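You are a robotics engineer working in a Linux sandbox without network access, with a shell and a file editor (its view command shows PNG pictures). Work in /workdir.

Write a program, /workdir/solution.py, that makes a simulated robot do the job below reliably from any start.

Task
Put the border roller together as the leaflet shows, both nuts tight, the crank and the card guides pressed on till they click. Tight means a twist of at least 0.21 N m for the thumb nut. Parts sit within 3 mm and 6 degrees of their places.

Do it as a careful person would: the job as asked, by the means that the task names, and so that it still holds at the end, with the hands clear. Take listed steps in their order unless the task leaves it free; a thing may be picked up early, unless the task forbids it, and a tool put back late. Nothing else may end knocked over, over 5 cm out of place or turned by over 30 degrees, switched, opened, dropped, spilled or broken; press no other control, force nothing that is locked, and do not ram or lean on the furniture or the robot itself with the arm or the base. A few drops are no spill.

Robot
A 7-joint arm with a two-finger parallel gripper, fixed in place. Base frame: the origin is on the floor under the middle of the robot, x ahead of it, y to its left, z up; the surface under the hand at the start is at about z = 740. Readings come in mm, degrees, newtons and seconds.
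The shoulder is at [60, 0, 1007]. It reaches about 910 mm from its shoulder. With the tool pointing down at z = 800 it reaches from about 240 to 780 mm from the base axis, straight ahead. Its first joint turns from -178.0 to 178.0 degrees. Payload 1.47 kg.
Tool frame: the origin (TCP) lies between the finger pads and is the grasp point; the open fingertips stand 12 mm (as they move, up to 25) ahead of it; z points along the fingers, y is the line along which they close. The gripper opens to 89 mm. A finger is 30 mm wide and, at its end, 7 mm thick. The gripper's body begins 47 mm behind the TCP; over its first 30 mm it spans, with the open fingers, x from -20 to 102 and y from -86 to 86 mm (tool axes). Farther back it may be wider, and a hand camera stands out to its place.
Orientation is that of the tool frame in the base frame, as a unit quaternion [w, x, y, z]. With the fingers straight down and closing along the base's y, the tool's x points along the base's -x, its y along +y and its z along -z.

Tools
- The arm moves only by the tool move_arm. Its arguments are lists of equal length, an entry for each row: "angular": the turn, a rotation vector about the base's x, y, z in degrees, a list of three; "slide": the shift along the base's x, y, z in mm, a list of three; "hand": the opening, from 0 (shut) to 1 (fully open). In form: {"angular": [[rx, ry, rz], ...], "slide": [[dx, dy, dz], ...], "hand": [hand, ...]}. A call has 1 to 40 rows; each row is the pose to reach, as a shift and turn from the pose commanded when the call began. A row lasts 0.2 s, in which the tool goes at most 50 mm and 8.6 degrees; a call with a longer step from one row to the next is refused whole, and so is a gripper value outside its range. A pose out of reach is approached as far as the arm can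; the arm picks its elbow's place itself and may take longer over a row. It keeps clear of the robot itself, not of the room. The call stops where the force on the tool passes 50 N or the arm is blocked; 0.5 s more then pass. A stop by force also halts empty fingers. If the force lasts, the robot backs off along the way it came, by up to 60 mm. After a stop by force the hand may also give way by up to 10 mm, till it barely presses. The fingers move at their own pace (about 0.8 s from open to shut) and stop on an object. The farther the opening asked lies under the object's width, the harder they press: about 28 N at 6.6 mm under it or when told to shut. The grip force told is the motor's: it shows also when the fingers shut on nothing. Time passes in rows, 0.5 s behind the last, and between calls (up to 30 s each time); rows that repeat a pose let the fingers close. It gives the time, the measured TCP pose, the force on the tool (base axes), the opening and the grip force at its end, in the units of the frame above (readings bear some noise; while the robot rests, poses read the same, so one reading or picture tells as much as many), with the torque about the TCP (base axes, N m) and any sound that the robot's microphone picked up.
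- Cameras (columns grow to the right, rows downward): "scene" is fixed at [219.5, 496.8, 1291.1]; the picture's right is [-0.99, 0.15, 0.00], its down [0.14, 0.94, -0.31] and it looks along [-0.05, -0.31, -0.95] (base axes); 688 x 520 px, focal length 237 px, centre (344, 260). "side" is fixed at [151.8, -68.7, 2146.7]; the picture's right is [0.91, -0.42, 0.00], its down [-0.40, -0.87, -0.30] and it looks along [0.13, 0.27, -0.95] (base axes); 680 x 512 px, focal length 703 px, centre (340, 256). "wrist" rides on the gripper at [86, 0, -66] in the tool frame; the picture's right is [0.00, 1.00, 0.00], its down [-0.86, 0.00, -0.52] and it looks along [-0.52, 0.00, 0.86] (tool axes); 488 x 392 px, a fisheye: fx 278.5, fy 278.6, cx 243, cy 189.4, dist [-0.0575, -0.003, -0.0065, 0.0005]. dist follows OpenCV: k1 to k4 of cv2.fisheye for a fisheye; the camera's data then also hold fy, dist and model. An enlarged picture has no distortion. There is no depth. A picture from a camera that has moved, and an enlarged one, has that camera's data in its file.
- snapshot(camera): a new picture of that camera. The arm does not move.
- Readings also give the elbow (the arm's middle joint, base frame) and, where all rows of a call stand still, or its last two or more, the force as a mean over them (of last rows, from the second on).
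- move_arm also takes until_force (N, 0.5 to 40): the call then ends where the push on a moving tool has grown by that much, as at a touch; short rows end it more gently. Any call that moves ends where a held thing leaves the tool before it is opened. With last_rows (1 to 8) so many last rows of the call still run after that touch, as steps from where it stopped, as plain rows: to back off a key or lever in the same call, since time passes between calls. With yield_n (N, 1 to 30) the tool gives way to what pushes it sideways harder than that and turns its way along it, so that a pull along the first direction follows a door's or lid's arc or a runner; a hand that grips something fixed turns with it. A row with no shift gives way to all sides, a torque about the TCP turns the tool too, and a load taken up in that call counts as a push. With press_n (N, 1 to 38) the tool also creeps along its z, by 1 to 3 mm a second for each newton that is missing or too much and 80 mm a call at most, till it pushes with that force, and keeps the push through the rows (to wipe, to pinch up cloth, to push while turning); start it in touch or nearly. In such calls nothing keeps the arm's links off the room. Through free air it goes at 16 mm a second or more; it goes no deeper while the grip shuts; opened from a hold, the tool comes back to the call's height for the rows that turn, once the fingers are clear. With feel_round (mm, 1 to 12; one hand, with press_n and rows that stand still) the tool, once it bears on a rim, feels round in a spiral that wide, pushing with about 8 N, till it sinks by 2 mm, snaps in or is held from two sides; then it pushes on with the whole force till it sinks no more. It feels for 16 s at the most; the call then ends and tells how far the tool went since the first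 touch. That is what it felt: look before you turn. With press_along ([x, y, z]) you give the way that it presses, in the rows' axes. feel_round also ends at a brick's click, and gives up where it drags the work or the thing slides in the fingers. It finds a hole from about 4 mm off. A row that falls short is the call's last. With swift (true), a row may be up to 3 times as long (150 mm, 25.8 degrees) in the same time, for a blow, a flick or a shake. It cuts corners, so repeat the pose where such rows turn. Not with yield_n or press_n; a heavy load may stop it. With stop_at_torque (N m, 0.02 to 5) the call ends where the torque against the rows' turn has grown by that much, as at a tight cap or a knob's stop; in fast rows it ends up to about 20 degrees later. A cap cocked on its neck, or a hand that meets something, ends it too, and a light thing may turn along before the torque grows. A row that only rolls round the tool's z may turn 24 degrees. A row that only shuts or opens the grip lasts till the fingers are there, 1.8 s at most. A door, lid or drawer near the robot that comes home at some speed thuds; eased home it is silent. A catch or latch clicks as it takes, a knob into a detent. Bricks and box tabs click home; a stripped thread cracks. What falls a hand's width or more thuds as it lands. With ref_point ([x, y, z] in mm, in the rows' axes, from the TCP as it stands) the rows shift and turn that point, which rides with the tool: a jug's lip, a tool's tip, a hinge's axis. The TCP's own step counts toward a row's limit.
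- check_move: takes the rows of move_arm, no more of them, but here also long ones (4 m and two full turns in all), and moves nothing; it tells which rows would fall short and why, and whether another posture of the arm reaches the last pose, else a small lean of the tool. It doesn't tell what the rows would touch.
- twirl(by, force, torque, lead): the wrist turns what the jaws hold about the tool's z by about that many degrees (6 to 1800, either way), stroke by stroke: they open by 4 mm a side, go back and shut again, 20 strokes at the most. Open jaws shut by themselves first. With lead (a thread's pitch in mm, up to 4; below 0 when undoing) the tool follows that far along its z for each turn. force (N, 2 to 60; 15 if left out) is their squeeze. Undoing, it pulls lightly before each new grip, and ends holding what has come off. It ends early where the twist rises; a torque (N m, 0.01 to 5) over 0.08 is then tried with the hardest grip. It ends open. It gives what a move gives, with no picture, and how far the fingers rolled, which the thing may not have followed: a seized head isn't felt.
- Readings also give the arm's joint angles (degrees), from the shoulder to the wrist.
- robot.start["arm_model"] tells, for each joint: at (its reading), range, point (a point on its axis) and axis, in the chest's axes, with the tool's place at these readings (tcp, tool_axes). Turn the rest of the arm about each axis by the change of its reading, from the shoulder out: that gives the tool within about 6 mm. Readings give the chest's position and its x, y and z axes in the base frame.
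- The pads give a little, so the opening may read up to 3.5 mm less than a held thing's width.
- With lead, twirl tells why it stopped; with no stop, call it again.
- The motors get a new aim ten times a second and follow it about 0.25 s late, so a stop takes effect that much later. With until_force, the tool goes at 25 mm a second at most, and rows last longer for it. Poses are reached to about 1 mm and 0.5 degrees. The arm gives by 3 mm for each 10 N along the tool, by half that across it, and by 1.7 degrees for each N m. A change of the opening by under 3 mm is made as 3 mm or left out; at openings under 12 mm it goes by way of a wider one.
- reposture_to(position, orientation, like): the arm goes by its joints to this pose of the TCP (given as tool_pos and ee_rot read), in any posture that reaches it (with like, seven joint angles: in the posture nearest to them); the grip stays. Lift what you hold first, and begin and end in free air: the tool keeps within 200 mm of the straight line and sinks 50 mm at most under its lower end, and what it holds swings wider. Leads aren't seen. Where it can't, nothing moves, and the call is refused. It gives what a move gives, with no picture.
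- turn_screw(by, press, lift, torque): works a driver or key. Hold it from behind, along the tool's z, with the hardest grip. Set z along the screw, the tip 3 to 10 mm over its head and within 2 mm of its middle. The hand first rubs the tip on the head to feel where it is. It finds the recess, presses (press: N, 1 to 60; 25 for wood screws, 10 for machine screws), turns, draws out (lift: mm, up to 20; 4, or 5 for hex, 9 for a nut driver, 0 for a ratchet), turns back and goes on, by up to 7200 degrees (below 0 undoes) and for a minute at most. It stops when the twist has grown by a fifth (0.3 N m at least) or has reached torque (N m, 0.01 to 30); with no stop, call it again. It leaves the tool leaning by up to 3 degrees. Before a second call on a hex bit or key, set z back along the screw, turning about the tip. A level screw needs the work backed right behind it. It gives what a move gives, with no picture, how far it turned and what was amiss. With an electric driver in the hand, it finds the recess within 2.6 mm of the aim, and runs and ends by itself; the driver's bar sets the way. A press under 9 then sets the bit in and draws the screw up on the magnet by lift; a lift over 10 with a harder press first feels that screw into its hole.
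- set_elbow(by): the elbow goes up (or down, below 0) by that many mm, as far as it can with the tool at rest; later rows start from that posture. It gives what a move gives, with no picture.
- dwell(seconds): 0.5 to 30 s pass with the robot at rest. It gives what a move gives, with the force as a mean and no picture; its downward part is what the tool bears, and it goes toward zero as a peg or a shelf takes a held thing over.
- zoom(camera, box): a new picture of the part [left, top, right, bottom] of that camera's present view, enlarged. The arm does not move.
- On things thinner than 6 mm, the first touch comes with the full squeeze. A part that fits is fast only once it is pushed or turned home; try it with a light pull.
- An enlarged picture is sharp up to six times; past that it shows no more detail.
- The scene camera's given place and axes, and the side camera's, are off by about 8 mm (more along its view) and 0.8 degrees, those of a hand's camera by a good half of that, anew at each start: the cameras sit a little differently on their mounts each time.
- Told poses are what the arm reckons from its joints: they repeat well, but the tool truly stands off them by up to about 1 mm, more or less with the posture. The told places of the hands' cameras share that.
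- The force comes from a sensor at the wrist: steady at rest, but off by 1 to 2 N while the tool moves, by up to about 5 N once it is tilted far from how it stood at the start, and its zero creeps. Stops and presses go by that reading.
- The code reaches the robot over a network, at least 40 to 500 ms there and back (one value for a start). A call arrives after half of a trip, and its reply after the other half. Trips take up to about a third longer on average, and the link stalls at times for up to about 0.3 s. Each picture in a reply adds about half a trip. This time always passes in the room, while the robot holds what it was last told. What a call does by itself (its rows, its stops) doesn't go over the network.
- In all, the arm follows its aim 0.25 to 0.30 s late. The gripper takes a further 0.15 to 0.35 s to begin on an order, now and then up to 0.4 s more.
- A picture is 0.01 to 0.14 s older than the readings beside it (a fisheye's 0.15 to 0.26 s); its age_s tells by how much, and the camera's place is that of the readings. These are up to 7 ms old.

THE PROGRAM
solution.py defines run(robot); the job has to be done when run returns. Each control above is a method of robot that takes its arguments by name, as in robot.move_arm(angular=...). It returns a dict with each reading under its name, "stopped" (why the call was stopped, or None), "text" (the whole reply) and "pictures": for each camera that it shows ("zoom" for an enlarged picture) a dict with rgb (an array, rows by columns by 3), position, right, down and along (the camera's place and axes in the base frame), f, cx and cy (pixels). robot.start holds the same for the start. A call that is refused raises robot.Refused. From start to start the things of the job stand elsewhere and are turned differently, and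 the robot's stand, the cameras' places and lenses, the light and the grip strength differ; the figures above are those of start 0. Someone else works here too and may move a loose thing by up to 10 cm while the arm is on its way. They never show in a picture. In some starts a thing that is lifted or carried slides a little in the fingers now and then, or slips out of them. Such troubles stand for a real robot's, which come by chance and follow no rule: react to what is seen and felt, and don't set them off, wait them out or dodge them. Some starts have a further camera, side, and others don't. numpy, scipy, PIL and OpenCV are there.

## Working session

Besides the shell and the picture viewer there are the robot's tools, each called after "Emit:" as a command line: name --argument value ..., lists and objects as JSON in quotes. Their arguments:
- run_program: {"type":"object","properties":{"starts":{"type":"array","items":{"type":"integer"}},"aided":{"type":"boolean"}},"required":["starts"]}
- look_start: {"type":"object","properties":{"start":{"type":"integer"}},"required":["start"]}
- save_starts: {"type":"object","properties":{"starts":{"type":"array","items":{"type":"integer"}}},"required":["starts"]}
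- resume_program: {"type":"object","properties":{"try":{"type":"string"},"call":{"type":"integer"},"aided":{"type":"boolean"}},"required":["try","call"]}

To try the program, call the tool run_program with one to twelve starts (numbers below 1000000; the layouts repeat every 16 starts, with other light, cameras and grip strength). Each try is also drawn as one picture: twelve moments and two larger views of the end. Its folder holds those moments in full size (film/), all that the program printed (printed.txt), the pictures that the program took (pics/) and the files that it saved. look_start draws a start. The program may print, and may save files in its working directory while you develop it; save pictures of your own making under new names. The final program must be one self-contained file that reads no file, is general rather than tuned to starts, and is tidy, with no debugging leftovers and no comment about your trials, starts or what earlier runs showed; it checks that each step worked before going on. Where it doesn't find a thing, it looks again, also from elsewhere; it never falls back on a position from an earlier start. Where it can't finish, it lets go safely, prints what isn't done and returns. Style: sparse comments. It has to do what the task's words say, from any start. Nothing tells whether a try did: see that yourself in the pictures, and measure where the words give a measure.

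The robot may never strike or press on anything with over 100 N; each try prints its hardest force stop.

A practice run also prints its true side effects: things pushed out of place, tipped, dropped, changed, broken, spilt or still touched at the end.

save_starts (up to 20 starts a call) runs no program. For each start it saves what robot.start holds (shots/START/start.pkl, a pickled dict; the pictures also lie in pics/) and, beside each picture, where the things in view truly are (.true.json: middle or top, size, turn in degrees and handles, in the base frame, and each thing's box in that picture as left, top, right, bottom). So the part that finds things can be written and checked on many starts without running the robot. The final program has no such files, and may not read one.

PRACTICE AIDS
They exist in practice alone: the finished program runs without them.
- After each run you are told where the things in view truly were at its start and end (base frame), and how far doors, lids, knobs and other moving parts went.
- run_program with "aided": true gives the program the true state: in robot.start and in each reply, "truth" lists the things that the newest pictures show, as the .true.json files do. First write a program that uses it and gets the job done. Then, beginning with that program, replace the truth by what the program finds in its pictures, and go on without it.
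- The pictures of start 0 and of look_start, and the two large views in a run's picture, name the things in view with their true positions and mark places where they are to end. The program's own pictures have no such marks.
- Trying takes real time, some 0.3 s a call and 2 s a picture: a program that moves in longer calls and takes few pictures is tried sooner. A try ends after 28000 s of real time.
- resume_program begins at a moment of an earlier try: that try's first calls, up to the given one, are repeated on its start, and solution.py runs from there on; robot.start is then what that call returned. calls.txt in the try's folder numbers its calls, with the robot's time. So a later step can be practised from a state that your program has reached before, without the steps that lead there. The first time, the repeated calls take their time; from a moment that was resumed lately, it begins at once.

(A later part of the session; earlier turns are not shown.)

```bash
cd /workdir/dev; wc -l p*.py; ls; ls /workdir/runs | tail -20; tail -20 /workdir/runs/051_start211/calls.txt | cut -c1-250; tail -15 /workdir/runs/051_start211/printed.txt | cut -c1-250
```

```text
   222 p1_geom.py
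   238 p2_parts.py
   222 p3_vis.py
   257 p4_find.py
   205 p5_arm.py
   315 p6_bench.py
   523 p7_hand.py
   332 p8_job.py
    46 plan.py
  2360 total
H0.pkl
__pycache__
bench.py
bundle.py
check.py
dbg.py
dims.py
drop.py
ed.py
fin.py
fuzz.py
fzpic.py
go.sh
lib0.py
log.txt
mk.sh
mont.py
native.py
off.py
old_p8.txt
old_vis.py
p1_geom.py
p2_parts.py
p3_vis.py
p4_find.py
p5_arm.py
p6_bench.py
p7_hand.py
p8_job.py
plan.py
routes.py
seek.py
t_1.py
t_2.py
t_3.py
t_collect.py
t_grip.py
t_survey.py
truth.pkl
tum.py
tune.py
045_start196
045_start197
045_start200
046_start195
047_start195
048_start195
049_start195
050_start195
051_start201
051_start202
051_start203
051_start204
051_start205
051_start206
051_start207
051_start208
051_start209
051_start210
051_start211
051_start212
450 885.5 s move_arm
451 887.0 s move_arm
452 889.1 s move_arm
453 891.3 s move_arm
454 893.6 s reposture_to
455 895.0 s move_arm
456 895.1 s zoom
457 900.5 s reposture_to
458 901.9 s move_arm
459 902.0 s zoom
460 905.5 s reposture_to
461 906.8 s move_arm
462 907.0 s zoom
463 909.7 s reposture_to
464 911.0 s move_arm
465 911.2 s zoom
466 914.0 s reposture_to
467 916.4 s reposture_to
468 917.7 s move_arm
469 917.9 s zoom
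With the bearing block: the part slipped out of the fingers.
With the bearing block: the part slipped out of the fingers.
With the bearing block: the part slipped out of the fingers.
With the bearing block: the part slipped out of the fingers.
With the feed table: the part slipped out of the fingers.
With the card guide: the part slipped out of the fingers.
With the card guide: the part slipped out of the fingers.
```

```bash
cd /workdir/dev; cat p4_find.py
```

```text
# ---------------------------------------------------------------- finding parts by their colour

def disc(radius):
    return cv2.getStructuringElement(cv2.MORPH_ELLIPSE, (2 * radius + 1,) * 2)


def closed(mask, radius):
    return cv2.morphologyEx(mask.astype(np.uint8), cv2.MORPH_CLOSE, disc(radius))


def mat_grey(pixels):
    """The colour of the mat: the darkest grey that is widespread."""
    pixels = pixels[np.ptp(pixels, axis=1) < 0.36 * pixels.max(1)]
    level = np.log(pixels.mean(1))
    for middle in np.arange(3.4, 5.5, 0.04):
        if np.sum(np.abs(level - middle) < 0.15) > 0.2 * len(level):
            return np.median(pixels[np.abs(level - middle - 0.15) < 0.3], axis=0)
    return np.full(3, 100, np.float32)


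def colour_masks(smooth, seen, grey):
    """Sort pixels by their colour against the mat's."""
    h, s, v = cv2.split(cv2.cvtColor(smooth / grey, cv2.COLOR_RGB2HSV))
    lit = v > 0.22
    dy, dx = np.gradient(np.log(smooth.mean(2) + 25))
    (yy, xy), xx = np.gradient(dy), np.gradient(dx, axis=1)
    spots = np.clip((xx + yy) / 2 - np.hypot((xx - yy) / 2, xy) - 0.002, 0, 0.006) * ((s < 0.3) & (v > 0.4))
    spots = cv2.GaussianBlur(spots, (0, 0), 4)
    pits = cv2.GaussianBlur(v, (0, 0), 1.5)
    pits = (pits < 0.62 * cv2.morphologyEx(pits, cv2.MORPH_CLOSE, disc(7))).astype(np.uint8)
    plain = cv2.erode((((s < 0.25) | ~lit) & (v < 1.6)).astype(np.uint8), disc(8))
    _, _, stats, centres = cv2.connectedComponentsWithStats(pits)
    knobs = np.zeros_like(pits)
    for (_, _, w, d, area), (x, y) in zip(stats[1:], centres[1:].round().astype(int)):
        if area > 20 and max(w, d) < 15 and plain[y, x]:
            cv2.circle(knobs, (x, y), 16, 1, -1)
    yellow = lit & (h > 33.5) & (h < 70) & (s > np.where(smooth.max(2) > 235, 0.24, 0.42))
    white, black = (s < 0.17) & (v > 1.55), (v < 0.58) & ((s < 0.25) | ~lit)
    masks = {
        'seen': seen,
        'knob': knobs > 0,
        'purple': lit & (h > 258) & (h < 322) & (s > 0.22),
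        'lilac': lit & (h > 255) & (h < 335) & (s > np.where(v > 1.2, 0.07, 0.16)),
        'red': lit & ((h < 15) | (h > 352)) & (s > 0.55),
        'teal': lit & (h > 160) & (h < 210) & (s > 0.3),
        'aqua': lit & (h > 150) & (h < 215) & (s > np.where(v > 1.2, 0.12, 0.22)),
        'yellow': yellow,
        'brass': closed(yellow, 6),
        'wood': lit & (h > 12) & (h < 33.5) & (s > 0.35),
        'white': white,
        'ivory': closed(white, 5),
        'chalk': white & (np.hypot(dx, dy) < 0.008),
        'black': black,
        'soot': closed(black, 4),
        'mat': (s < 0.17) & (v > 0.55) & (v < 1.38),
        'dotted': cv2.erode(spots, disc(3)) > max(4e-4, 3 * np.median(np.r_[spots[seen], 0]))}
    return {name: (mask & seen).astype(np.uint8) for name, mask in masks.items()}


class Chart:
    """A view redrawn on a level plane just over the floor, one pixel to the mm, and sorted by colour."""

    def __init__(self, view, floor, screens=()):
        self.view, self.floor, self.screens, self.height = view, floor, screens, floor + 10
        self.eye = view.frame[:3, 3]
        middle = view.onto(view.c, self.height)[:2]
        spread = view.onto(np.array(list(product((0, 0.5, 1), repeat=2))) * view.size, self.height)[:, :2]
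        self.corner = np.maximum(spread.min(0), middle - 500).round()
        size = ((np.minimum(spread.max(0), middle + 500) - self.corner) // 4 * 4 + 4).astype(int)
        grid = self.place(np.dstack(np.meshgrid(np.arange(size[0]), np.arange(size[1]))))
        pixels, coarse = view.project(grid), grid[2::4, 2::4]
        hidden = view.blocked(coarse.reshape(-1, 3), screens).reshape(coarse.shape[:2]).astype(np.uint8)
        self.seen = view.shows(pixels) & (cv2.dilate(hidden, disc(1)).repeat(4, 0).repeat(4, 1) == 0)
        grain = np.linalg.norm([*middle, self.height] - self.eye) / view.f[0]
        self.rgb = view.sample(cv2.GaussianBlur(view.rgb.astype(np.float32), (0, 0), 0.4 / grain), pixels)
        smooth = cv2.GaussianBlur(self.rgb, (0, 0), 1.0)
        self.grey = mat_grey(smooth[self.seen][::7] + 1)
        self.masks = colour_masks(smooth, self.seen, self.grey)

    def place(self, cells):
        return np.concatenate([cells + self.corner, np.full((*np.shape(cells)[:-1], 1), self.height)], -1)

    def cells(self, points):
        d = points - self.eye
        return self.eye[:2] + d[..., :2] * (self.height - self.eye[2]) / np.minimum(d[..., 2:], -1) - self.corner

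    def shadow(self, shape, T, corner=(0, 0), size=None, depth=np.inf):
        """The pixels that a shape covers, or those of its corners that lie within a depth from its top."""
        mask = np.zeros(self.seen.shape if size is None else (size, size), np.uint8)
        lowest = apply(T, shape.vertices)[:, 2].max() - depth
        for solid in shape.solids:
            points = apply(T, solid)
            cells = self.cells(points[points[:, 2] > lowest]) - corner
            if len(cells):
                cv2.fillConvexPoly(mask, cv2.convexHull((cells * 16).astype(np.int32)), 1, shift=4)
        return mask

    def room(self, colour, points):
        """How far a colour reaches round each of these points."""
        room = cv2.distanceTransform(np.pad(closed(self.masks[colour], 2), 1), cv2.DIST_L2, 3)
        cells = (self.cells(points).round().astype(int) + 1).clip(0, np.array(room.shape[::-1]) - 1)
        return room[cells[:, 1], cells[:, 0]]

    def showing(self, colours, points):
        """Which points lie on a line of sight that shows one of these colours."""
        mask = np.pad(closed(np.any([self.masks[colour] for colour in colours], axis=0), 2), 1)
        cells = (self.cells(points).round().astype(int) + 1).clip(0, np.array(mask.shape[::-1]) - 1)
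        return mask[cells[..., 1], cells[..., 0]]

    def erase(self, colours, shape, T):
        for colour in colours:
            self.masks[colour] &= 1 - cv2.dilate(self.shadow(shape, T), disc(1))

    def holds(self, thing):
        """Whether all of a thing's place is in view."""
        cells = self.cells(apply(thing.T, thing.kind.shape.vertices)).round().astype(int)
        return ((cells >= 0) & (cells < self.seen.shape[::-1])).all() and self.seen[cells[:, 1], cells[:, 0]].all()

    def guesses(self, kind, signed, blob):
        """Poses at rest whose outline suits a blob of colour, best first."""
        x, y, w, h = blob
        centre, half = np.array([x + w // 2, y + h // 2]), int(1.5 * kind.coloured.radius) + 10
        margin = half + 8
        window = np.pad(signed, margin + 1)[y:y + h + 2 * margin, x:x + w + 2 * margin]
        found, stride = [], 6 if kind.coloured.radius > 40 else 12
        for rest, R in enumerate(kind.rests):
            round_from_above = kind.spin is not None and abs(R[2] @ kind.spin) > 0.9
            for yaw in range(0, 1 if round_from_above else 180 if len(kind.twins) > 1 and not rest else 360, stride):
                T = kind.lying(rot(Z, yaw) @ R, [*(centre + self.corner), self.floor])
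                T = shifted(T, [*(centre - self.cells(apply(T, kind.coloured.middle))), 0])
                inside = self.shadow(kind.coloured, T, centre - half, 2 * half + 1)
                rim = cv2.dilate(inside, disc(5)) - cv2.dilate(inside, disc(1))
                if kind is FEED and rest in (1, 2):  # in the shade, white is as grey as the mat
                    inside = self.shadow(kind.coloured, T, centre - half, 2 * half + 1, 12)
                stencil = (inside / max(inside.sum(), 1) - rim / max(rim.sum(), 1)).astype(np.float32) / 2
                _, score, _, at = cv2.minMaxLoc(cv2.matchTemplate(window, stencil, cv2.TM_CCORR))
                shift = np.add(at, (x, y)) - 9 - centre
                shift = shift * (self.eye[2] - apply(T, kind.coloured.middle)[2]) / (self.eye[2] - self.height)
                found.append((score, rest, yaw, shifted(T, [*shift, 0])))
        found.sort(key=lambda g: -g[0] - 0.12 * (g[1] == 0))
        best = [next(guess for guess in found if guess[1] == 0)]
        for guess in found:
            if guess[0] > found[0][0] - 0.15 and all(
                    other[1] != guess[1] or abs(wrap(other[2] - guess[2])) > 40 for other in best):
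                best.append(guess)
        return [(score, T) for score, _, _, T in best if score > 0.4][:6]

    def blobs(self, kind, mask):
        """Patches of colour, with their holes filled, that are of about this kind's size."""
        sizes = np.sort(kind.coloured.high - kind.coloured.low)
        (least, most), mask = np.array([0.15 if kind is FEED else 0.35, 21]) * sizes[0] * sizes[2], closed(mask, 1)
        outlines = cv2.findContours(mask, cv2.RETR_EXTERNAL, cv2.CHAIN_APPROX_SIMPLE)[0]
        if kind is BASE:
            outlines = [cv2.convexHull(outline) for outline in outlines]
        for outline in outlines:
            if cv2.contourArea(outline) < most:
                cv2.drawContours(mask, [outline], 0, 1, -1)
        _, labels, stats, _ = cv2.connectedComponentsWithStats(cv2.morphologyEx(mask, cv2.MORPH_OPEN, disc(1)))
        return [labels == i for i in 1 + np.flatnonzero((stats[1:, 4] > least) & (stats[1:, 4] < most))]

    def find(self, kind, least=0.25):
        """The things of a kind that lie in view."""
        things, blobs = [], []
        for colour in kind.colour.split():
            blobs += [(blob, blob) for blob in self.blobs(kind, self.masks[colour])
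                      if all((blob & other).sum() < 0.88 * (blob | other).sum() for other, _ in blobs)]
        while blobs:
            (blob, whole), fits = blobs.pop(), []
            signed = np.where(blob, 1, np.where(whole, 0.3, np.where(self.seen, -1, -0.2))).astype(np.float32)
            around = (cv2.dilate(whole.astype(np.uint8), disc(14)) > 0) & ~whole
            lifts = [0] + [CRADLE] * (kind in (PLAIN, DOTTED)) + [-MAT] * int(self.masks['mat'][around].mean() < 0.5)
            for (score, T), lift in product(self.guesses(kind, signed, cv2.boundingRect(blob.astype(np.uint8))), lifts):
                ray = kind.middle(T) - self.eye
                T, share = fit([self.view], kind.shape, shifted(T, ray * lift / ray[2]), LYING, 5, self.screens)
                fits.append((share * score * (0.9 if kind.rest_of(T)[0] else 1), share, T))
            merit, share, T = max(fits, key=lambda f: f[0], default=(0, 0, None))
            if merit > 0.15 and kind.lookalikes():
                T, better = fit_part([self.view], kind, T, LYING, 4, self.screens)
                merit *= better / share
            if merit > least:
                things.append(Thing(kind, T, merit))
                rest = blob & (cv2.dilate(self.shadow(kind.shape, T), disc(3)) == 0)
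                if rest.sum() < 0.9 * blob.sum():
                    blobs += [(part, whole) for part in self.blobs(kind, rest.astype(np.uint8))]
        return things

    def find_leaflet(self, origin, toward):
        """The leaflet's pose, from its white foot on the mat."""
        signed = np.pad((self.masks['white'].astype(np.float32) - self.masks['mat'])[1:-1, 1:-1], 1)
        stencil = np.full((14, 122), -1, np.float32)
        stencil[7:, 8:-8] = 1
        grid = np.dstack([*np.meshgrid(np.arange(-520.0, 520, 4), np.arange(300.0, 900, 4)), np.zeros((150, 260))])
        found = []
        for yaw in np.arange(-50, 51, 1.5) + toward - 90:
            T = pose([*origin[:2], self.floor], rot(Z, yaw))
            match = cv2.matchTemplate(self.view.sample(signed, self.cells(apply(T, grid))), stencil, cv2.TM_CCORR)
            _, score, _, (i, j) = cv2.minMaxLoc(match)
            found.append((score / stencil.size, T @ pose(grid[j + 7, i + 61] - 2 * (X + Y))))
        score, T = max(found, key=lambda f: f[0])
        return T if score > 0.5 else None


def tumbled(charts, kind, centre, radius, obstacles):
    """Poses, at any tilt, that put a part where the charts agree on its colour; the likeliest first."""
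    pitch, anchor = max(2.5, kind.coloured.radius / 13), kind.coloured.balls[0][0]
    span = np.arange(-radius, radius, pitch)
    grid = centre + np.stack(np.meshgrid(span, span, np.arange(0, 130, pitch), indexing='ij'), -1)
    votes = np.pad(np.mean([chart.showing(kind.colour.split(), grid) for chart in charts], axis=0), 30)
    places = np.argwhere(votes > 0.6)
    places = places[np.argsort(-uniform_filter(votes, 3)[tuple(places.T)])[:1500]]
    if not len(places):
        return []
    skin, strides = kind.coloured.skin, np.array(votes.strides) // votes.itemsize
    skin, found = skin[np.linspace(0, len(skin) - 1, 60).astype(int)] - anchor, []
    for i, yaw in product(range(64), range(0, 360, 24)):
        R = rot(Z, yaw) @ rot(Y, np.degrees(np.arccos((i + 0.5) / 32 - 1))) @ rot(Z, 137.5 * i)
        score = votes.ravel()[(places @ strides)[:, None] + (skin @ R.T / pitch).round().astype(int) @ strides].mean(1)
        found.append((score.max(), pose(grid[tuple(places[score.argmax()] - 30)] - R @ anchor, R)))
    best = []
    for _, T in sorted(found, key=lambda f: -f[0]):
        if len(best) < (300 if kind is CRANK else 100) and kind.bottom(T) > centre[2] - 12 and (
                kind.right_way_up(T) and not buried(kind, T, obstacles, 0.5)) and all(
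                (np.array(kind.miss(T, other)) > (8, 14)).any() for other in best):
            best.append(T)
    return best


def best_fits(views, kind, starts, screens, likely):
    """Fits from many rough poses, and from round the better of the likely ones again; the best first."""
    fits, tried = [], []
    moves = [pose(7 * side * axis) for axis, side in product(np.eye(3), SIDES)]
    moves += [turn(axis, by) for axis, by in product(np.eye(3), (-14, 14, -35, 35, 180))]
    for attempt in range(6):
        fits += [fit(views, kind.shape, T, (6, 6, 6, 15, 15, 15), 6, screens) for T in starts]
        fits.sort(key=lambda f: -f[1])
        if attempt > 1 and fits and fits[0][1] > 0.6:
            break
        starts = []
        for T, _ in fits[:60]:
            new = all((np.array(kind.miss(T, other)) > (4, 8)).any() for other in tried)
            if new and len(starts) < 4 * len(moves) and likely(T):
                tried.append(T)
                starts += [T @ pose(kind.shape.middle) @ move @ pose(-kind.shape.middle) for move in moves]
    return fits


def touching(points, obstacles, margin):
    for shape, T in obstacles:
        near = points[((points - apply(T, shape.middle)) ** 2).sum(1) < (shape.radius + margin) ** 2]
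        if len(near) and shape.touches(apply(inv(T), near), margin):
            return True
    return False


def buried(kind, T, obstacles, core):
    """Whether the core of a part, at that share of its size, runs into something."""
    return touching(kind.middle(T) * (1 - core) + apply(T, kind.shape.skin) * core, obstacles, -2)
```

```bash
cd /workdir/dev; cat p7_hand.py
```

```text
# ---------------------------------------------------------------- taking parts and laying them down

LIFT = 36


@dataclass
class Grasp:
    """A tool pose to grip at and, if the part is only to be laid down again, the one to let go at."""
    tool: np.ndarray
    width: float
    opening: float
    to: np.ndarray = None


def opening_for(width, tight):
    return min(width + (7 if tight else 14), FULL_WIDTH)


class Handler(Bench):
    def __init__(self, robot):
        super().__init__(robot)
        self.held_width, self.held_rest, self.lost_at = 0.0, 0, None
        self.doubts, self.barred, self.searches, self.balked = [], [], 0, False

    def refit(self, thing, views):
        """Bring a thing's pose up to close views; it lies flat unless they show otherwise."""
        kind, screens = thing.kind, self.obstacles(thing, clutter=False)
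        T, share = fit_part(views, kind, thing.T, (4, 4, 3, 8, 8, 8), 4, screens)
        if share < 0.8 and not kind.lookalikes():
            starts = [about(thing.middle, rot(thing.T[:3, k], 24 * side)) @ thing.T for k in (0, 1) for side in SIDES]
            for start in starts + [thing.raised(views[0], side * MAT) for side in SIDES]:
                other = fit(views, kind.shape, start, (4, 4, 3, 12, 12, 8), 4, screens)
                T, share = max((T, share), (other[0], other[1] - 0.04), key=lambda f: f[1])
        elif share < 0.8 and kind.bottom(T) < self.floor + CRADLE + 3:
            drop = self.floor - kind.bottom(thing.T)
            starts = [thing.raised(views[0], drop + level) for level in (CRADLE, 0, -MAT)]
            fits = [(T, share)] + [fit_part(views, kind, start, (4, 4, 3, 8, 8, 8), 4, screens) for start in starts]
            bonus = 0.08 * touching(starts[0][None, :3, 3], self.clutter, 3)  # over wood, it lies in the cradle
            T, share = max(fits, key=lambda f: f[1] + bonus * (abs(kind.bottom(f[0]) - self.floor - CRADLE) < 2.5))
        rest, twin, tilt = kind.rest_of(T)
        if tilt < 8:
            flat = about(kind.middle(T), swing(twin[:3, :3] @ kind.rests[rest][2], Z)) @ T
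            drop = min((level - kind.bottom(flat) for level in (self.floor, self.floor - MAT)), key=abs)
            if abs(drop) < 3:
                ray = kind.middle(flat) - views[-1].frame[:3, 3]
                flat = shifted(flat, ray * drop / ray[2])
            loose = (2, 2, 0.02 if abs(drop) < 3 else 2, 0.01, 0.01, 3)
            flat, flat_share = fit(views, kind.shape, flat, loose, 2, screens)
            if flat_share > share - (0.15 if tilt < 3.5 else 0.04):
                T, share = flat, flat_share
        return T, share

    def look_at(self, thing, margin):
        return self.arm.view_of(apply(thing.T, thing.kind.shape.vertices), margin)

    def examine(self, thing, yaw):
        """Look at a thing from near by; returns the view if it is still about there."""
        kind = thing.kind
        self.arm.jaws(FULL_WIDTH)
        self.travel(self.vantage(thing.middle, 170 + kind.shape.radius / 2, yaw, 62))
        view = self.look_at(thing, 40)
        rivals = [thing] + [other for other in Chart(view, self.floor, self.fixed()).find(kind)
                            if np.linalg.norm(other.middle - thing.middle) < kind.shape.radius + 8]
        self.things.remove(thing)
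        fits = [self.refit(rival, [view]) for rival in rivals]
        T, share = max(fits, key=lambda f: f[1] - 0.04 * bool(kind.rest_of(f[0])[0]))
        log('examine', kind.name, [round(f[1], 2) for f in fits], kind.rest_of(T)[::2], kind.middle(T))
        rest, T, tilt = kind.rest_of(T)
        usual = not rest and tilt <= 5 and len(rivals) > 1
        expected = thing.merit >= 1 and (np.array(kind.miss(T, thing.T)) < (5, 8)).all()
        if share < (0.48 if usual or expected else 0.6) or self.shows_colour(view, kind, T) < 0.3:
            return None
        thing.T, thing.merit, thing.sure = T, max(thing.merit, share), True
        self.things.append(thing)
        return view

    def can_take(self, thing, opening, clutter=True):
        """A test of whether the open hand fits round a thing."""
        obstacles, margin = self.obstacles(thing, clutter and thing.kind not in (PLAIN, DOTTED)), 1 if clutter else -0.5
        floor = max(min(self.floor, max(thing.kind.bottom(thing.T), self.floor - MAT)) + 0.5, thing.felt)

        def fits(T):
            return (not self.is_barred(T, opening) and self.clear(T, opening, margin, obstacles, floor=floor - 3)
                    and self.clear(T, opening, 0.5, [(thing.kind.shape, thing.T)], floor=floor))

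        return fits

    def is_barred(self, T, opening):
        """Whether the hand has met something unknown on its way to about this pose."""
        return any(width < opening + 1 and reach(T, B) < 6 and abs(T[:, 1] @ B[:, 1]) > 0.9 and T[:, 2] @ B[:, 2] > 0.98
                   for B, width in self.barred)

    def final_grasp(self, thing, places):
        """The grip with which a thing can go straight to its place, if there is one."""
        kind = thing.kind
        if kind.rest_of(thing.T)[0] > (kind is CRANK):
            return None
        for tight in (False, True):
            options = []
            for i, (grip, width) in enumerate(kind.grips):
                opening = opening_for(width, tight)
                if np.isfinite(places[i]):
                    poses = [T @ grip for T in kind.variants(thing.T) if (T @ grip)[2, 2] < -0.3]
                    tool, cost = self.easiest(poses, (0, 15, 35), self.can_take(thing, opening))
                    if tool is not None:
                        options.append((cost + places[i], Grasp(tool, width, opening)))
            if options:
                return min(options, key=lambda option: option[0])[1]
        return None

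    def usable_grips(self, thing, release, tight=False, clutter=True):
        """The grips, best first, for laying a thing down turned by `release`: (its pose, grip, width)."""
        kind, T = thing.kind, thing.kind.rest_of(thing.T)[1]
        floor = max(kind.bottom(T), min(self.floor, thing.middle[2] - 2), thing.felt) - T[2, 3]
        grips = kind.passing_grips(tuple(T[2, :3].round(2)), round(floor, 1), tuple(release[2].round(2)))
        options = list(product(kind.variants(T) if abs(T[2, 2]) > 0.95 else [T], grips))
        if options:
            cost = self.postures([P @ grip for P, (_, grip, _) in options])[1] + [grip[0] for _, grip in options]
            for i in np.argsort(cost)[:np.isfinite(cost).sum()]:
                P, (_, grip, width) = options[i]
                fits = self.can_take(thing, opening_for(width, tight), clutter)
                if fits(P @ grip) and self.easiest([P @ grip], (15, 35), fits)[0] is not None:
                    yield P, grip, width

    def free_spots(self, thing):
        """Bare places on the mat for a thing, the roomiest and handiest first."""
        spots = apply(self.leaflet, [(x, y, 0) for x in range(-320, 321, 20) for y in range(-380, -20, 20)])
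        out = np.linalg.norm((spots - self.arm.kin.shoulder)[:, :2], axis=1)
        spots = spots[np.argsort(np.abs(out - 500) + 2 * self.exposure(spots))]
        rooms = [(chart.room('seen', spots), chart.room('mat', spots)) for chart in self.charts]
        chosen, obstacles = [], self.obstacles(thing)
        for radius in thing.kind.shape.radius + np.array([10, 0, -7]):
            bare, around = np.zeros(len(spots), bool), np.vstack([ring(r, 6, n=24) for r in np.linspace(3, radius, 6)])
            for seen, mat in rooms:
                bare = np.where(seen > radius, mat > radius, bare)
            for spot in spots[bare]:
                new = all(np.linalg.norm(spot - other) > 45 for other in chosen)
                if new and not touching(around + spot, obstacles, 4):
                    chosen.append(spot)
        return chosen[:16]

    def passing_grasp(self, thing, places, clutter=True):
        """A grip for laying a thing down where and how it can be taken better; one that leans may stay as it is."""
        kind, spots = thing.kind, self.free_spots(thing)
        now, leaning, tilt = kind.rest_of(thing.T)
        plans = [(rest, kind.release(now, rest), goals) for goals in (places, None) for rest in kind.better_rests(now)]
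        plans += [(now, kind.rests[now], places)] + [(now, leaning[:3, :3], None)] * (tilt > 10)
        for (rest, release, goals), tight in product(plans, (False, True)):
            for T, grip, width in islice(self.usable_grips(thing, release, tight, clutter), 6):
                opening, up = opening_for(width, tight), self.way_up(T @ grip, width, Thing(kind, inv(grip)), thing)
                to = None if up is None else self.spot_for(thing, rest, release, up, grip, opening, spots, goals)
                if to is not None:
                    return Grasp(T @ grip, width, opening, to)
        return None

    def way_up(self, tool, width, load, thing=None):
        """The tool pose that lifts a part free: straight up, or slanting away from what it lies against."""
        near, all_round = self.obstacles(thing, clutter=False), self.obstacles(thing)
        for far, yaw in [(0, 0), *product((15, 30), range(0, 360, 30))]:
            up = shifted(tool, LIFT * Z + far * rot(Z, yaw) @ X)
            if all(self.clear(shifted(up, z * Z), width, 2.5, all_round, load) for z in range(0, 100, 12)) and all(
                    self.clear(between(tool, up, i / 6), width, -1.5, near, load) for i in range(1, 6)):
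                return up
        return None

    def spot_for(self, thing, rest, release, start, grip, opening, spots, places):
        """The tool pose for laying a thing down so that, given `places`, its next grip is possible."""
        kind, obstacles, was = thing.kind, self.obstacles(thing), (thing.T, thing.felt)
        laid, let_go = ([kind.lying(rot(Z, yaw) @ R, spot) for spot in spots for yaw in range(0, 360, 30)]
                        for R in (kind.rests[rest], release))
        if not laid:
            return None
        tools, load, joints = np.array(let_go) @ grip, Thing(kind, inv(grip)), self.postures([start])[0][0]
        cost = self.postures(tools)[1] + np.repeat(0.15 * np.arange(len(spots)) + self.exposure(spots) / 20, 12)
        if kind is GUIDES and not rest:
            cost += self.postures([T @ kind.grips[0][0] for T in laid])[1]

        def roomy(i):
            return all(self.clear(shifted(tools[i], lift * Z), opening, 4, obstacles, floor=self.floor - 3)
                       for lift in (0, 30))

        def leads_on():
            return not places or self.final_grasp(thing, places) or any(
                next(self.usable_grips(thing, kind.release(rest, better)), None) for better in kind.better_rests(rest))

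        try:
            for i in islice(filter(roomy, np.argsort(cost)[:np.isfinite(cost).sum()]), 30):
                thing.T, thing.felt = laid[i], -np.inf
                if leads_on() and self.route(start, joints, shifted(tools[i], 45 * Z), opening - 7, load, obstacles):
                    return tools[i]
        finally:
            thing.T, thing.felt = was
        return None

    def roomier(self, thing, obstacles):
        """Shifts that take a thing over the mat, those toward the most room first."""
        around = np.vstack([apply(T, shape.skin) for shape, T in obstacles])
        around, shifts = around[around[:, 2] < self.floor + 45], []
        for yaw, far in product(range(0, 360, 10), (30, 50, 75)):
            goal = thing.middle + rot(Z, yaw) @ X * far
            x, y, _ = apply(inv(self.leaflet), goal)
            if abs(x) < 330 and -380 < y < 0:
                (dx, dy, _), room = (around - goal).T, np.full(8, thing.kind.shape.radius + 30)
                np.minimum.at(room, (np.arctan2(dy, dx) // (np.pi / 4)).astype(int), np.hypot(dx, dy))
                beyond = max(0, np.linalg.norm((goal - self.arm.kin.shoulder)[:2]) - 650) + max(0, -340 - y)
                shifts.append((room.mean() - far / 50 - beyond / 3, goal - thing.middle))
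        return [shift for _, shift in sorted(shifts, key=lambda shift: -shift[0])]

    def pushers(self, thing, way):
        """Poses of the shut fingers just behind a thing, or on top if it rolls that way, with their awkwardness."""
        frame, spin = pose([*thing.middle[:2], self.floor], rot(Z, heading(way))), thing.kind.spin
        skin = apply(inv(frame) @ thing.T, thing.kind.shape.skin)
        top, rolls = skin[:, 2].max(), spin is not None and abs(frame[:3, 1] @ thing.T[:3, :3] @ spin) > 0.93
        heights = [z for z in (max(3, thing.felt - self.floor), DECK + 2) if z < top - 3]
        for lean, roll in product((0, -15, 15, -30, 30, -45, 45), range(0, 360, 90)):
            R = rot(X, lean) @ rot(Z, roll) @ DOWN
            fingers = hand(0).skin @ R.T
            lowest = fingers[:, 2].min()
            for height, aside in product(heights, (0, -8, 8, -15, 15)):
                tips, body = fingers[fingers[:, 2] - lowest < min(top - height, 20)], skin[skin[:, 2] > height]
                across = aside - tips[:, 1].mean()
                beside = np.maximum(tips[:, 1].min() + across - body[:, 1], body[:, 1] - across - tips[:, 1].max())
                if beside.min() < -5:
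                    place = (body[beside < 2, 0].min() - 3 - tips[:, 0].max(), across, height - lowest)
                    yield frame @ pose(place, R), abs(lean) / 10 + abs(aside) / 4 + height / 10
            if rolls and roll % 180 == 0:
                across = -fingers[fingers[:, 2] < lowest + 2, 1].mean()
                for ahead in (-10, 0, 5, 9):
                    yield frame @ pose((ahead, across, top + 1.5 - lowest), R), 8 + abs(lean) / 10 + ahead / 4

    def way_out(self, thing):
        """How the shut fingers can push a thing that is hemmed in toward more room: (tool pose, shift)."""
        obstacles, skin = self.obstacles(thing), apply(thing.T, thing.kind.shape.skin)
        for margin, shift in product((4, 1, -2.5, -6), self.roomier(thing, obstacles)):
            if any(touching(skin + shift * i / 8, obstacles, min(margin, -2)) for i in range(1, 9)):
                continue

            def free(T):
                return all(self.clear(shifted(T, shift * i / 6), 0, margin, obstacles, floor=self.floor)
                           for i in range(7)) and self.clear(T, 0, 1, [(thing.kind.shape, thing.T)])

            options = [(T, cost) for T, cost in self.pushers(thing, shift) if free(T) and not self.is_barred(T, 0)]
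            tool, _ = self.easiest([T for T, _ in options], (0, 15, 35), free, [cost for _, cost in options])
            if tool is not None:
                return tool, shift
        return None

    def nudge(self, thing):
        """Push a thing that lies on the bench out into the open; returns whether there was a way to."""
        arm, push = self.arm, thing.kind.bottom(thing.T) < self.floor + 3 and self.way_out(thing)
        if not push:
            return False
        tool, shift = push
        rolling = apply(tool, hand(0).skin)[:, 2].min() > apply(thing.T, thing.kind.shape.skin)[:, 2].max()
        self.travel(shifted(tool, 35 * Z), 0)
        arm.settle(shifted(tool, 35 * Z))
        if arm.feel(-(41 if rolling else 35) * Z, 4) and arm.T[2, 3] > tool[2, 3] + 3:
            self.barred.append((tool, 0))
        else:
            if rolling:
                arm.rows([shifted(arm.T, -2 * Z)] * 2)
            arm.feel(shift, 8)
            gone = reach(arm.T, tool)
            if gone < 8:
                self.barred.append((tool, 0))
            thing.T = shifted(thing.T, unit(shift) * (8 if rolling else max(0, gone - 4)))
        log('nudge', rolling, shift, offset(tool, arm.T), arm.force)
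        arm.rise(60)
        self.look_round(thing.middle)
        return True

    def doubts_of(self, thing):
        """How often a thing was sought or reached for in vain at this place."""
        return sum(kind is thing.kind and np.linalg.norm(place - thing.middle) < 20 for kind, place in self.doubts)

    def next_thing(self, kind):
        """The likeliest thing of a kind; the bench is looked over again while there is no likely one."""
        def worth(thing):
            return thing.merit - 0.12 * self.doubts_of(thing)

        for least in (0.4, 0.34, 0.34, 0.28, 0.28, 0.0)[self.searches:]:
            best = max((thing for thing in self.things if thing.kind is kind), key=worth, default=None)
            if best and worth(best) > least:
                return best
            self.searches += 1
            if self.searches in (2, 5):
                any(self.search_near(kind, place) for place in self.hiding_places(kind))
            elif self.searches < 5:
                self.survey(self.pass_over(self.searches))
        raise Stuck(f'no {kind.name} is to be had')

    def hiding_places(self, kind):
        """The base, patches of a kind's colour that nothing known accounts for, and where a part was last lost."""
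        places, patches = [self.base[:3, 3]], []
        lost_at = places[0] if self.lost_at is None else self.lost_at
        for chart in self.charts:
            mask = np.any([chart.masks[colour] for colour in kind.colour.split()], axis=0)
            for thing in self.things:
                if thing.sure and thing.kind is not kind:
                    mask &= cv2.dilate(chart.shadow(thing.kind.shape, thing.T), disc(4)) == 0
            patches += [chart.place(np.argwhere(blob).mean(0)[::-1]) for blob in chart.blobs(kind, mask)]
        for patch in sorted(patches, key=lambda patch: np.linalg.norm(patch - lost_at)):
            if len(places) < 4 and self.within_reach(patch) and all(np.linalg.norm(patch - p) > 60 for p in places):
                places.append(np.r_[patch[:2], self.floor])
        lost_at = np.r_[lost_at[:2], self.floor]
        return places + [lost_at] * all(np.linalg.norm(lost_at - place) > 40 for place in places)

    def search_near(self, kind, place):
        """Look from three sides for a part that has fallen about a place; returns whether it is there."""
        arm, views, on_base = self.arm, [], np.linalg.norm(place - self.base[:3, 3]) < 20
        radius, middle = (130, place + 45 * Z) if on_base else (85, place + 15 * Z)
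        arm.jaws(FULL_WIDTH)
        for yaw, elevation in ((180, 90), (100, 60), (260, 60)):
            try:
                self.travel(self.vantage(middle, 160 + radius, self.bearing(middle) + yaw, elevation))
            except Mishap:
                continue
            views.append(arm.view_of(np.vstack([ring(radius, 0), ring(radius / 2, radius - 25)]) + place, 10))
        T, share = self.make_out(kind, views, place, radius, on_base) if views else (None, 0)
        if share > 0.5:
            log('on base' if on_base else 'stray', share, kind.middle(T), kind.rest_of(T)[::2])
            note(kind, views, T, 'onbase')
            self.things = [old for old in self.things if not buried(old.kind, old.T, [(kind.shape, T)], 0.67)]
            self.things.append(Thing(kind, stub_first(views, T) if kind is DOTTED else T, 1.0))
        return share > (0.58 if kind is FEED else 0.66)

    def make_out(self, kind, views, place, radius, on_base):
        """The likeliest pose, at any tilt, of a part about a place, and the share of its edges found."""
        fixed, colours, mounted = self.fixed(), kind.colour.split(), [(BASE, np.eye(4))] + self.mounted
        tops = {int(T[2, 3] + other.shape.high[2]) for other, T in mounted if other in (BLOCKS, FEED, PADS, TOP)}
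        levels = {DECK} | tops if on_base else {0}
        charts = [Chart(view, self.floor + level) for view in views for level in levels]
        for chart, (other, T) in product(charts, mounted):
            if other.colour.split()[0] == colours[0]:
                chart.erase(colours, other.shape, self.base @ T)
        guesses = [thing for chart in charts for thing in chart.find(kind, 0.1)
                   if np.linalg.norm((thing.middle - place)[:2]) < radius]
        starts = [thing.T for thing in sorted(guesses, key=lambda thing: -thing.merit)[:10]]
        starts += tumbled(charts[::len(levels)], kind, place, radius, fixed)
        if on_base:
            starts += [shifted(self.base @ STEPS[len(self.mounted)].place, lift * Z) for lift in (0, 10, 20, 30)]

        def likely(T):
            return kind.right_way_up(T) and any(self.shows_colour(view, kind, T) > 0.4 for view in views)

        return next(((T, share) for T, share in best_fits(views, kind, starts, fixed, likely)
                     if not buried(kind, T, fixed, 0.67) and likely(T)), (None, 0))

    def look_round(self, point):
        """Take stock afresh of the things about a place."""
        self.arm.jaws(FULL_WIDTH)
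        self.overlook(np.r_[point[:2], self.floor], 330)
        chart = Chart(self.arm.view(WIDE), self.floor, self.fixed())
        self.charts.append(chart)
        self.things = [thing for thing in self.things if not chart.holds(thing)]
        self.take_stock(self.detect(chart))

    def fetch(self, kind, places):
        """Take a part of this kind with a grip that it can be mounted with."""
        nudges = 0
        for _ in range(15):
            thing = self.next_thing(kind)
            grasp = self.final_grasp(thing, places)
            upright = grasp and grasp.tool[2, 2] < -0.8
            yaw = heading(-grasp.tool[:, 0]) if upright else self.bearing(thing.middle) + 180
            first = self.examine(thing, yaw + (0, 40, -40, 80, -80)[self.doubts_of(thing) % 5])
            self.doubts.append((kind, thing.middle))
            if first is None:
                self.look_round(thing.middle)
                continue
            grasp = self.final_grasp(thing, places) or self.passing_grasp(thing, places)
            if grasp is None and nudges < 4 and self.nudge(thing):
                nudges += 1
                self.doubts.pop()
                continue
            grasp = grasp or self.passing_grasp(thing, places, clutter=False)
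            if grasp is None:
                log('no grasp')
                self.doubts += [(kind, thing.middle)] * 3
            elif self.take(thing, grasp, first):
                self.doubts.pop()
                self.barred, self.searches = [], 0
                if grasp.to is None:
                    return
                self.lay_down(grasp.to, grasp.opening)
        raise Mishap(f'the {kind.name} could not be taken')

    def confirm(self, thing, first):
        """Measure a thing with a second view, which settles its height; returns whether it still lies there."""
        kind, second, screens = thing.kind, self.look_at(thing, 10), self.obstacles(thing, clutter=False)
        for rise in (0, MAT, -MAT, MAT / 2, -MAT / 2):
            start = thing.raised(first, rise)
            T, share = fit([second], kind.shape, start, (6, 6, 0.1, 0.2, 0.2, 8), 4, screens)
            if share > (0.65 if rise else 0.45) and reach(T, start) < 5:
                thing.T = start
                thing.T = T if kind is GUIDES else self.refit(thing, [first, second])[0]
                log('take', rise, round(share, 2), offset(start, thing.T), thing.middle)
                note(kind, [first, second], thing.T, 'mat')
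                return True
        log('moved?', share, offset(thing.T, T))
        return False

    def take(self, thing, grasp, first):
        arm, kind, planned = self.arm, thing.kind, thing.T
        self.travel(shifted(grasp.tool, 35 * Z), grasp.opening)
        if not self.confirm(thing, first) or kind.miss(thing.T, planned)[1] > 30:
            arm.rise(40)
            return False
        T = thing.T
        if kind.spin is not None:
            T = pose(T[:3, 3], swing(planned[:3, :3] @ kind.spin, T[:3, :3] @ kind.spin) @ planned[:3, :3])
        tool, thing.T = T @ inv(planned) @ grasp.tool, T
        arm.settle(shifted(tool, 35 * Z))
        if arm.feel(-35 * Z, 4):
            log('touched', arm.T[2, 3] - tool[2, 3])
            if arm.T[2, 3] > tool[2, 3] + 1.5:
                tips = apply(arm.T, hand(grasp.width).skin)[:, 2].min()
                arm.rise(60)
                if tips < self.floor + 1.5:
                    thing.felt = tips + 1
                else:
                    self.barred.append((tool, grasp.opening))
                    self.look_round(thing.middle)
                return False
            tool = shifted(arm.T, 0.7 * Z)
        arm.settle(tool)
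        if not arm.grip(grasp.width, 4.5 if grasp.to is None else 7):
            log('no grip', arm.width)
            arm.jaws(grasp.opening)
            arm.rise(60)
            return False
        self.things.remove(thing)
        self.held, self.held_width, self.held_rest = Thing(kind, inv(arm.T) @ T), arm.width, kind.rest_of(T)[0]
        self.held.T = shifted(self.held.T, -(inv(arm.T) @ tool)[1, 3] * Y)
        log('gripped', arm.width, offset(arm.T, tool))
        self.lift(grasp)
        return True

    def lift(self, grasp):
        """Raise the part just gripped, and draw it in from the bench's front edge where there is room."""
        arm, held, obstacles = self.arm, self.held, self.obstacles()
        free, up = shifted(arm.T, 8 * Z), shifted(arm.T, LIFT * Z)
        inward = min(self.exposure((arm.T @ held.T)[:3, 3]) - 60, 60)
        for by, aside in product((inward, inward / 2) if inward > 20 else (), (0, 45, -45)):
            goal = shifted(up, rot(Z, aside) @ self.leaflet[:3, 1] * by)
            path = [between(free, goal, i / 5) for i in range(6)]
            onward = shifted(goal, 110 * Z) if grasp.to is None else shifted(grasp.to, 45 * Z)
            if all(self.clear(T, arm.width, 5, obstacles, held) for T in path) and self.route(
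                    goal, arm.joints, onward, arm.width, held, obstacles):
                if arm.rows(path + [goal] * 2):
                    raise Mishap('the arm was stopped')
                return
        freed = self.way_up(arm.T, arm.width, held)
        arm.go(up if freed is None else freed, 8)

    def check_held(self):
        """Measure how the part sits in the fingers."""
        held, arm = self.held, self.arm
        shape, T = held.kind.shape, arm.T @ held.T
        view = arm.view_of(apply(T, shape.vertices), 10)
        axes = pose(apply(T, shape.middle), arm.T[:3, :3])
        roll = 8 if held.kind is CRANK else 0.3  # it is held by two round ends
        steady, steady_share = fit([view], shape, T, (0.7, 0.7, 0.4, roll / 5, 0.4, 0.4), 3, axes=axes)
        found, share = fit([view], shape, T, (3, 1, 3, roll, 6, 0.5), 3, axes=axes)
        for tilt, shift in product((0, -15, 15, -30, 30, -45, 45), 7 * np.array([0 * X, X, -X, Z, Z - X, Z + X])):
            if share > (0.75 if abs(tilt) < 20 else 0.6):
                break
            moved = arm.T @ pose(shift, rot(Y, tilt)) @ held.T
            for span in (5, 2):
                moved, other = fit([view], shape, moved, (5, 1, 5, roll, 8, 0.5), span,
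                                   axes=pose(apply(moved, shape.middle), arm.T[:3, :3]))
            found, share = max((found, share), (moved, other - 0.05 - abs(tilt) / 500), key=lambda f: f[1])
        log('held', offset(axes, steady @ inv(T) @ axes), round(share, 2), round(steady_share, 2), offset(axes, found @ inv(T) @ axes))
        note(held.kind, [view], steady, 'held')
        slid = np.linalg.norm(held.kind.middle(steady) - axes[:3, 3]) > 1.7 or apart(found, T)[1] > 3.5 or (
            np.linalg.norm(held.kind.middle(found) - axes[:3, 3]) > 3)
        if share > 0.35:
            held.T = inv(arm.T) @ (found if slid and share > steady_share + 0.12 else steady)

    def lay_down(self, tool, opening):
        """Set the held part on the mat; if it has turned in the fingers, as level as the hand's room allows."""
        arm, kind, obstacles = self.arm, self.held.kind, self.obstacles()
        laid = tool @ self.held.T
        self.travel(shifted(tool, 45 * Z))
        self.check_held()
        poses = [between(tool, laid @ inv(self.held.T), t) for t in (1, 0.7, 0.4, 0)]
        poses = [shifted(T, (self.floor - kind.bottom(T @ self.held.T)) * Z) for T in poses]
        tool, _ = self.easiest(poses, (0, 45), lambda T: self.clear(T, opening, 1, obstacles, floor=self.floor),
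                               [0, 9, 18, 27])
        tool = poses[-1] if tool is None else tool
        if max(apart(arm.T, shifted(tool, 45 * Z))) > 2:
            arm.go(shifted(tool, 45 * Z))
        if not arm.feel((tool[2, 3] + 10 - arm.T[2, 3]) * Z, 5):
            arm.feel(-13 * Z, 2, 2.5)
        log('laid', arm.T[2, 3] - tool[2, 3])
        self.balked = arm.T[2, 3] > tool[2, 3] + 7 and not self.balked
        if self.balked:
            self.clutter.append((Shape([rod(25, 0, 20)]), pose([*kind.middle(laid)[:2], self.floor])))
            raise Mishap('the place for laying the part down is taken')
        self.things.append(Thing(kind, laid, 1.0))
        self.let_go(opening)

    def put_aside(self):
        """Lay what the hand holds on a bare place, if possible the way it lay before."""
        kind, opening = self.held.kind, self.arm.width + 8
        thing = Thing(kind, self.arm.T @ self.held.T)
        spots = self.free_spots(thing)
        for release in [kind.rests[self.held_rest], *kind.rests, thing.T[:3, :3]]:
            tool = self.spot_for(thing, self.held_rest, release, self.arm.T, inv(self.held.T), opening, spots, None)
            if tool is not None:
                return self.lay_down(tool, opening)
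        raise Mishap(f'there is no room to put the {kind.name} down')

    def set_down(self):
        """Lower whatever is between the fingers until it touches, and let go."""
        self.arm.gripped = None
        self.arm.feel(min(0, self.floor + 10 - self.arm.T[2, 3]) * Z, 3)
        self.let_go(self.arm.width + 10)

    def let_go(self, opening):
        self.held = None
        self.arm.jaws(opening)
        self.arm.rise(45)
```

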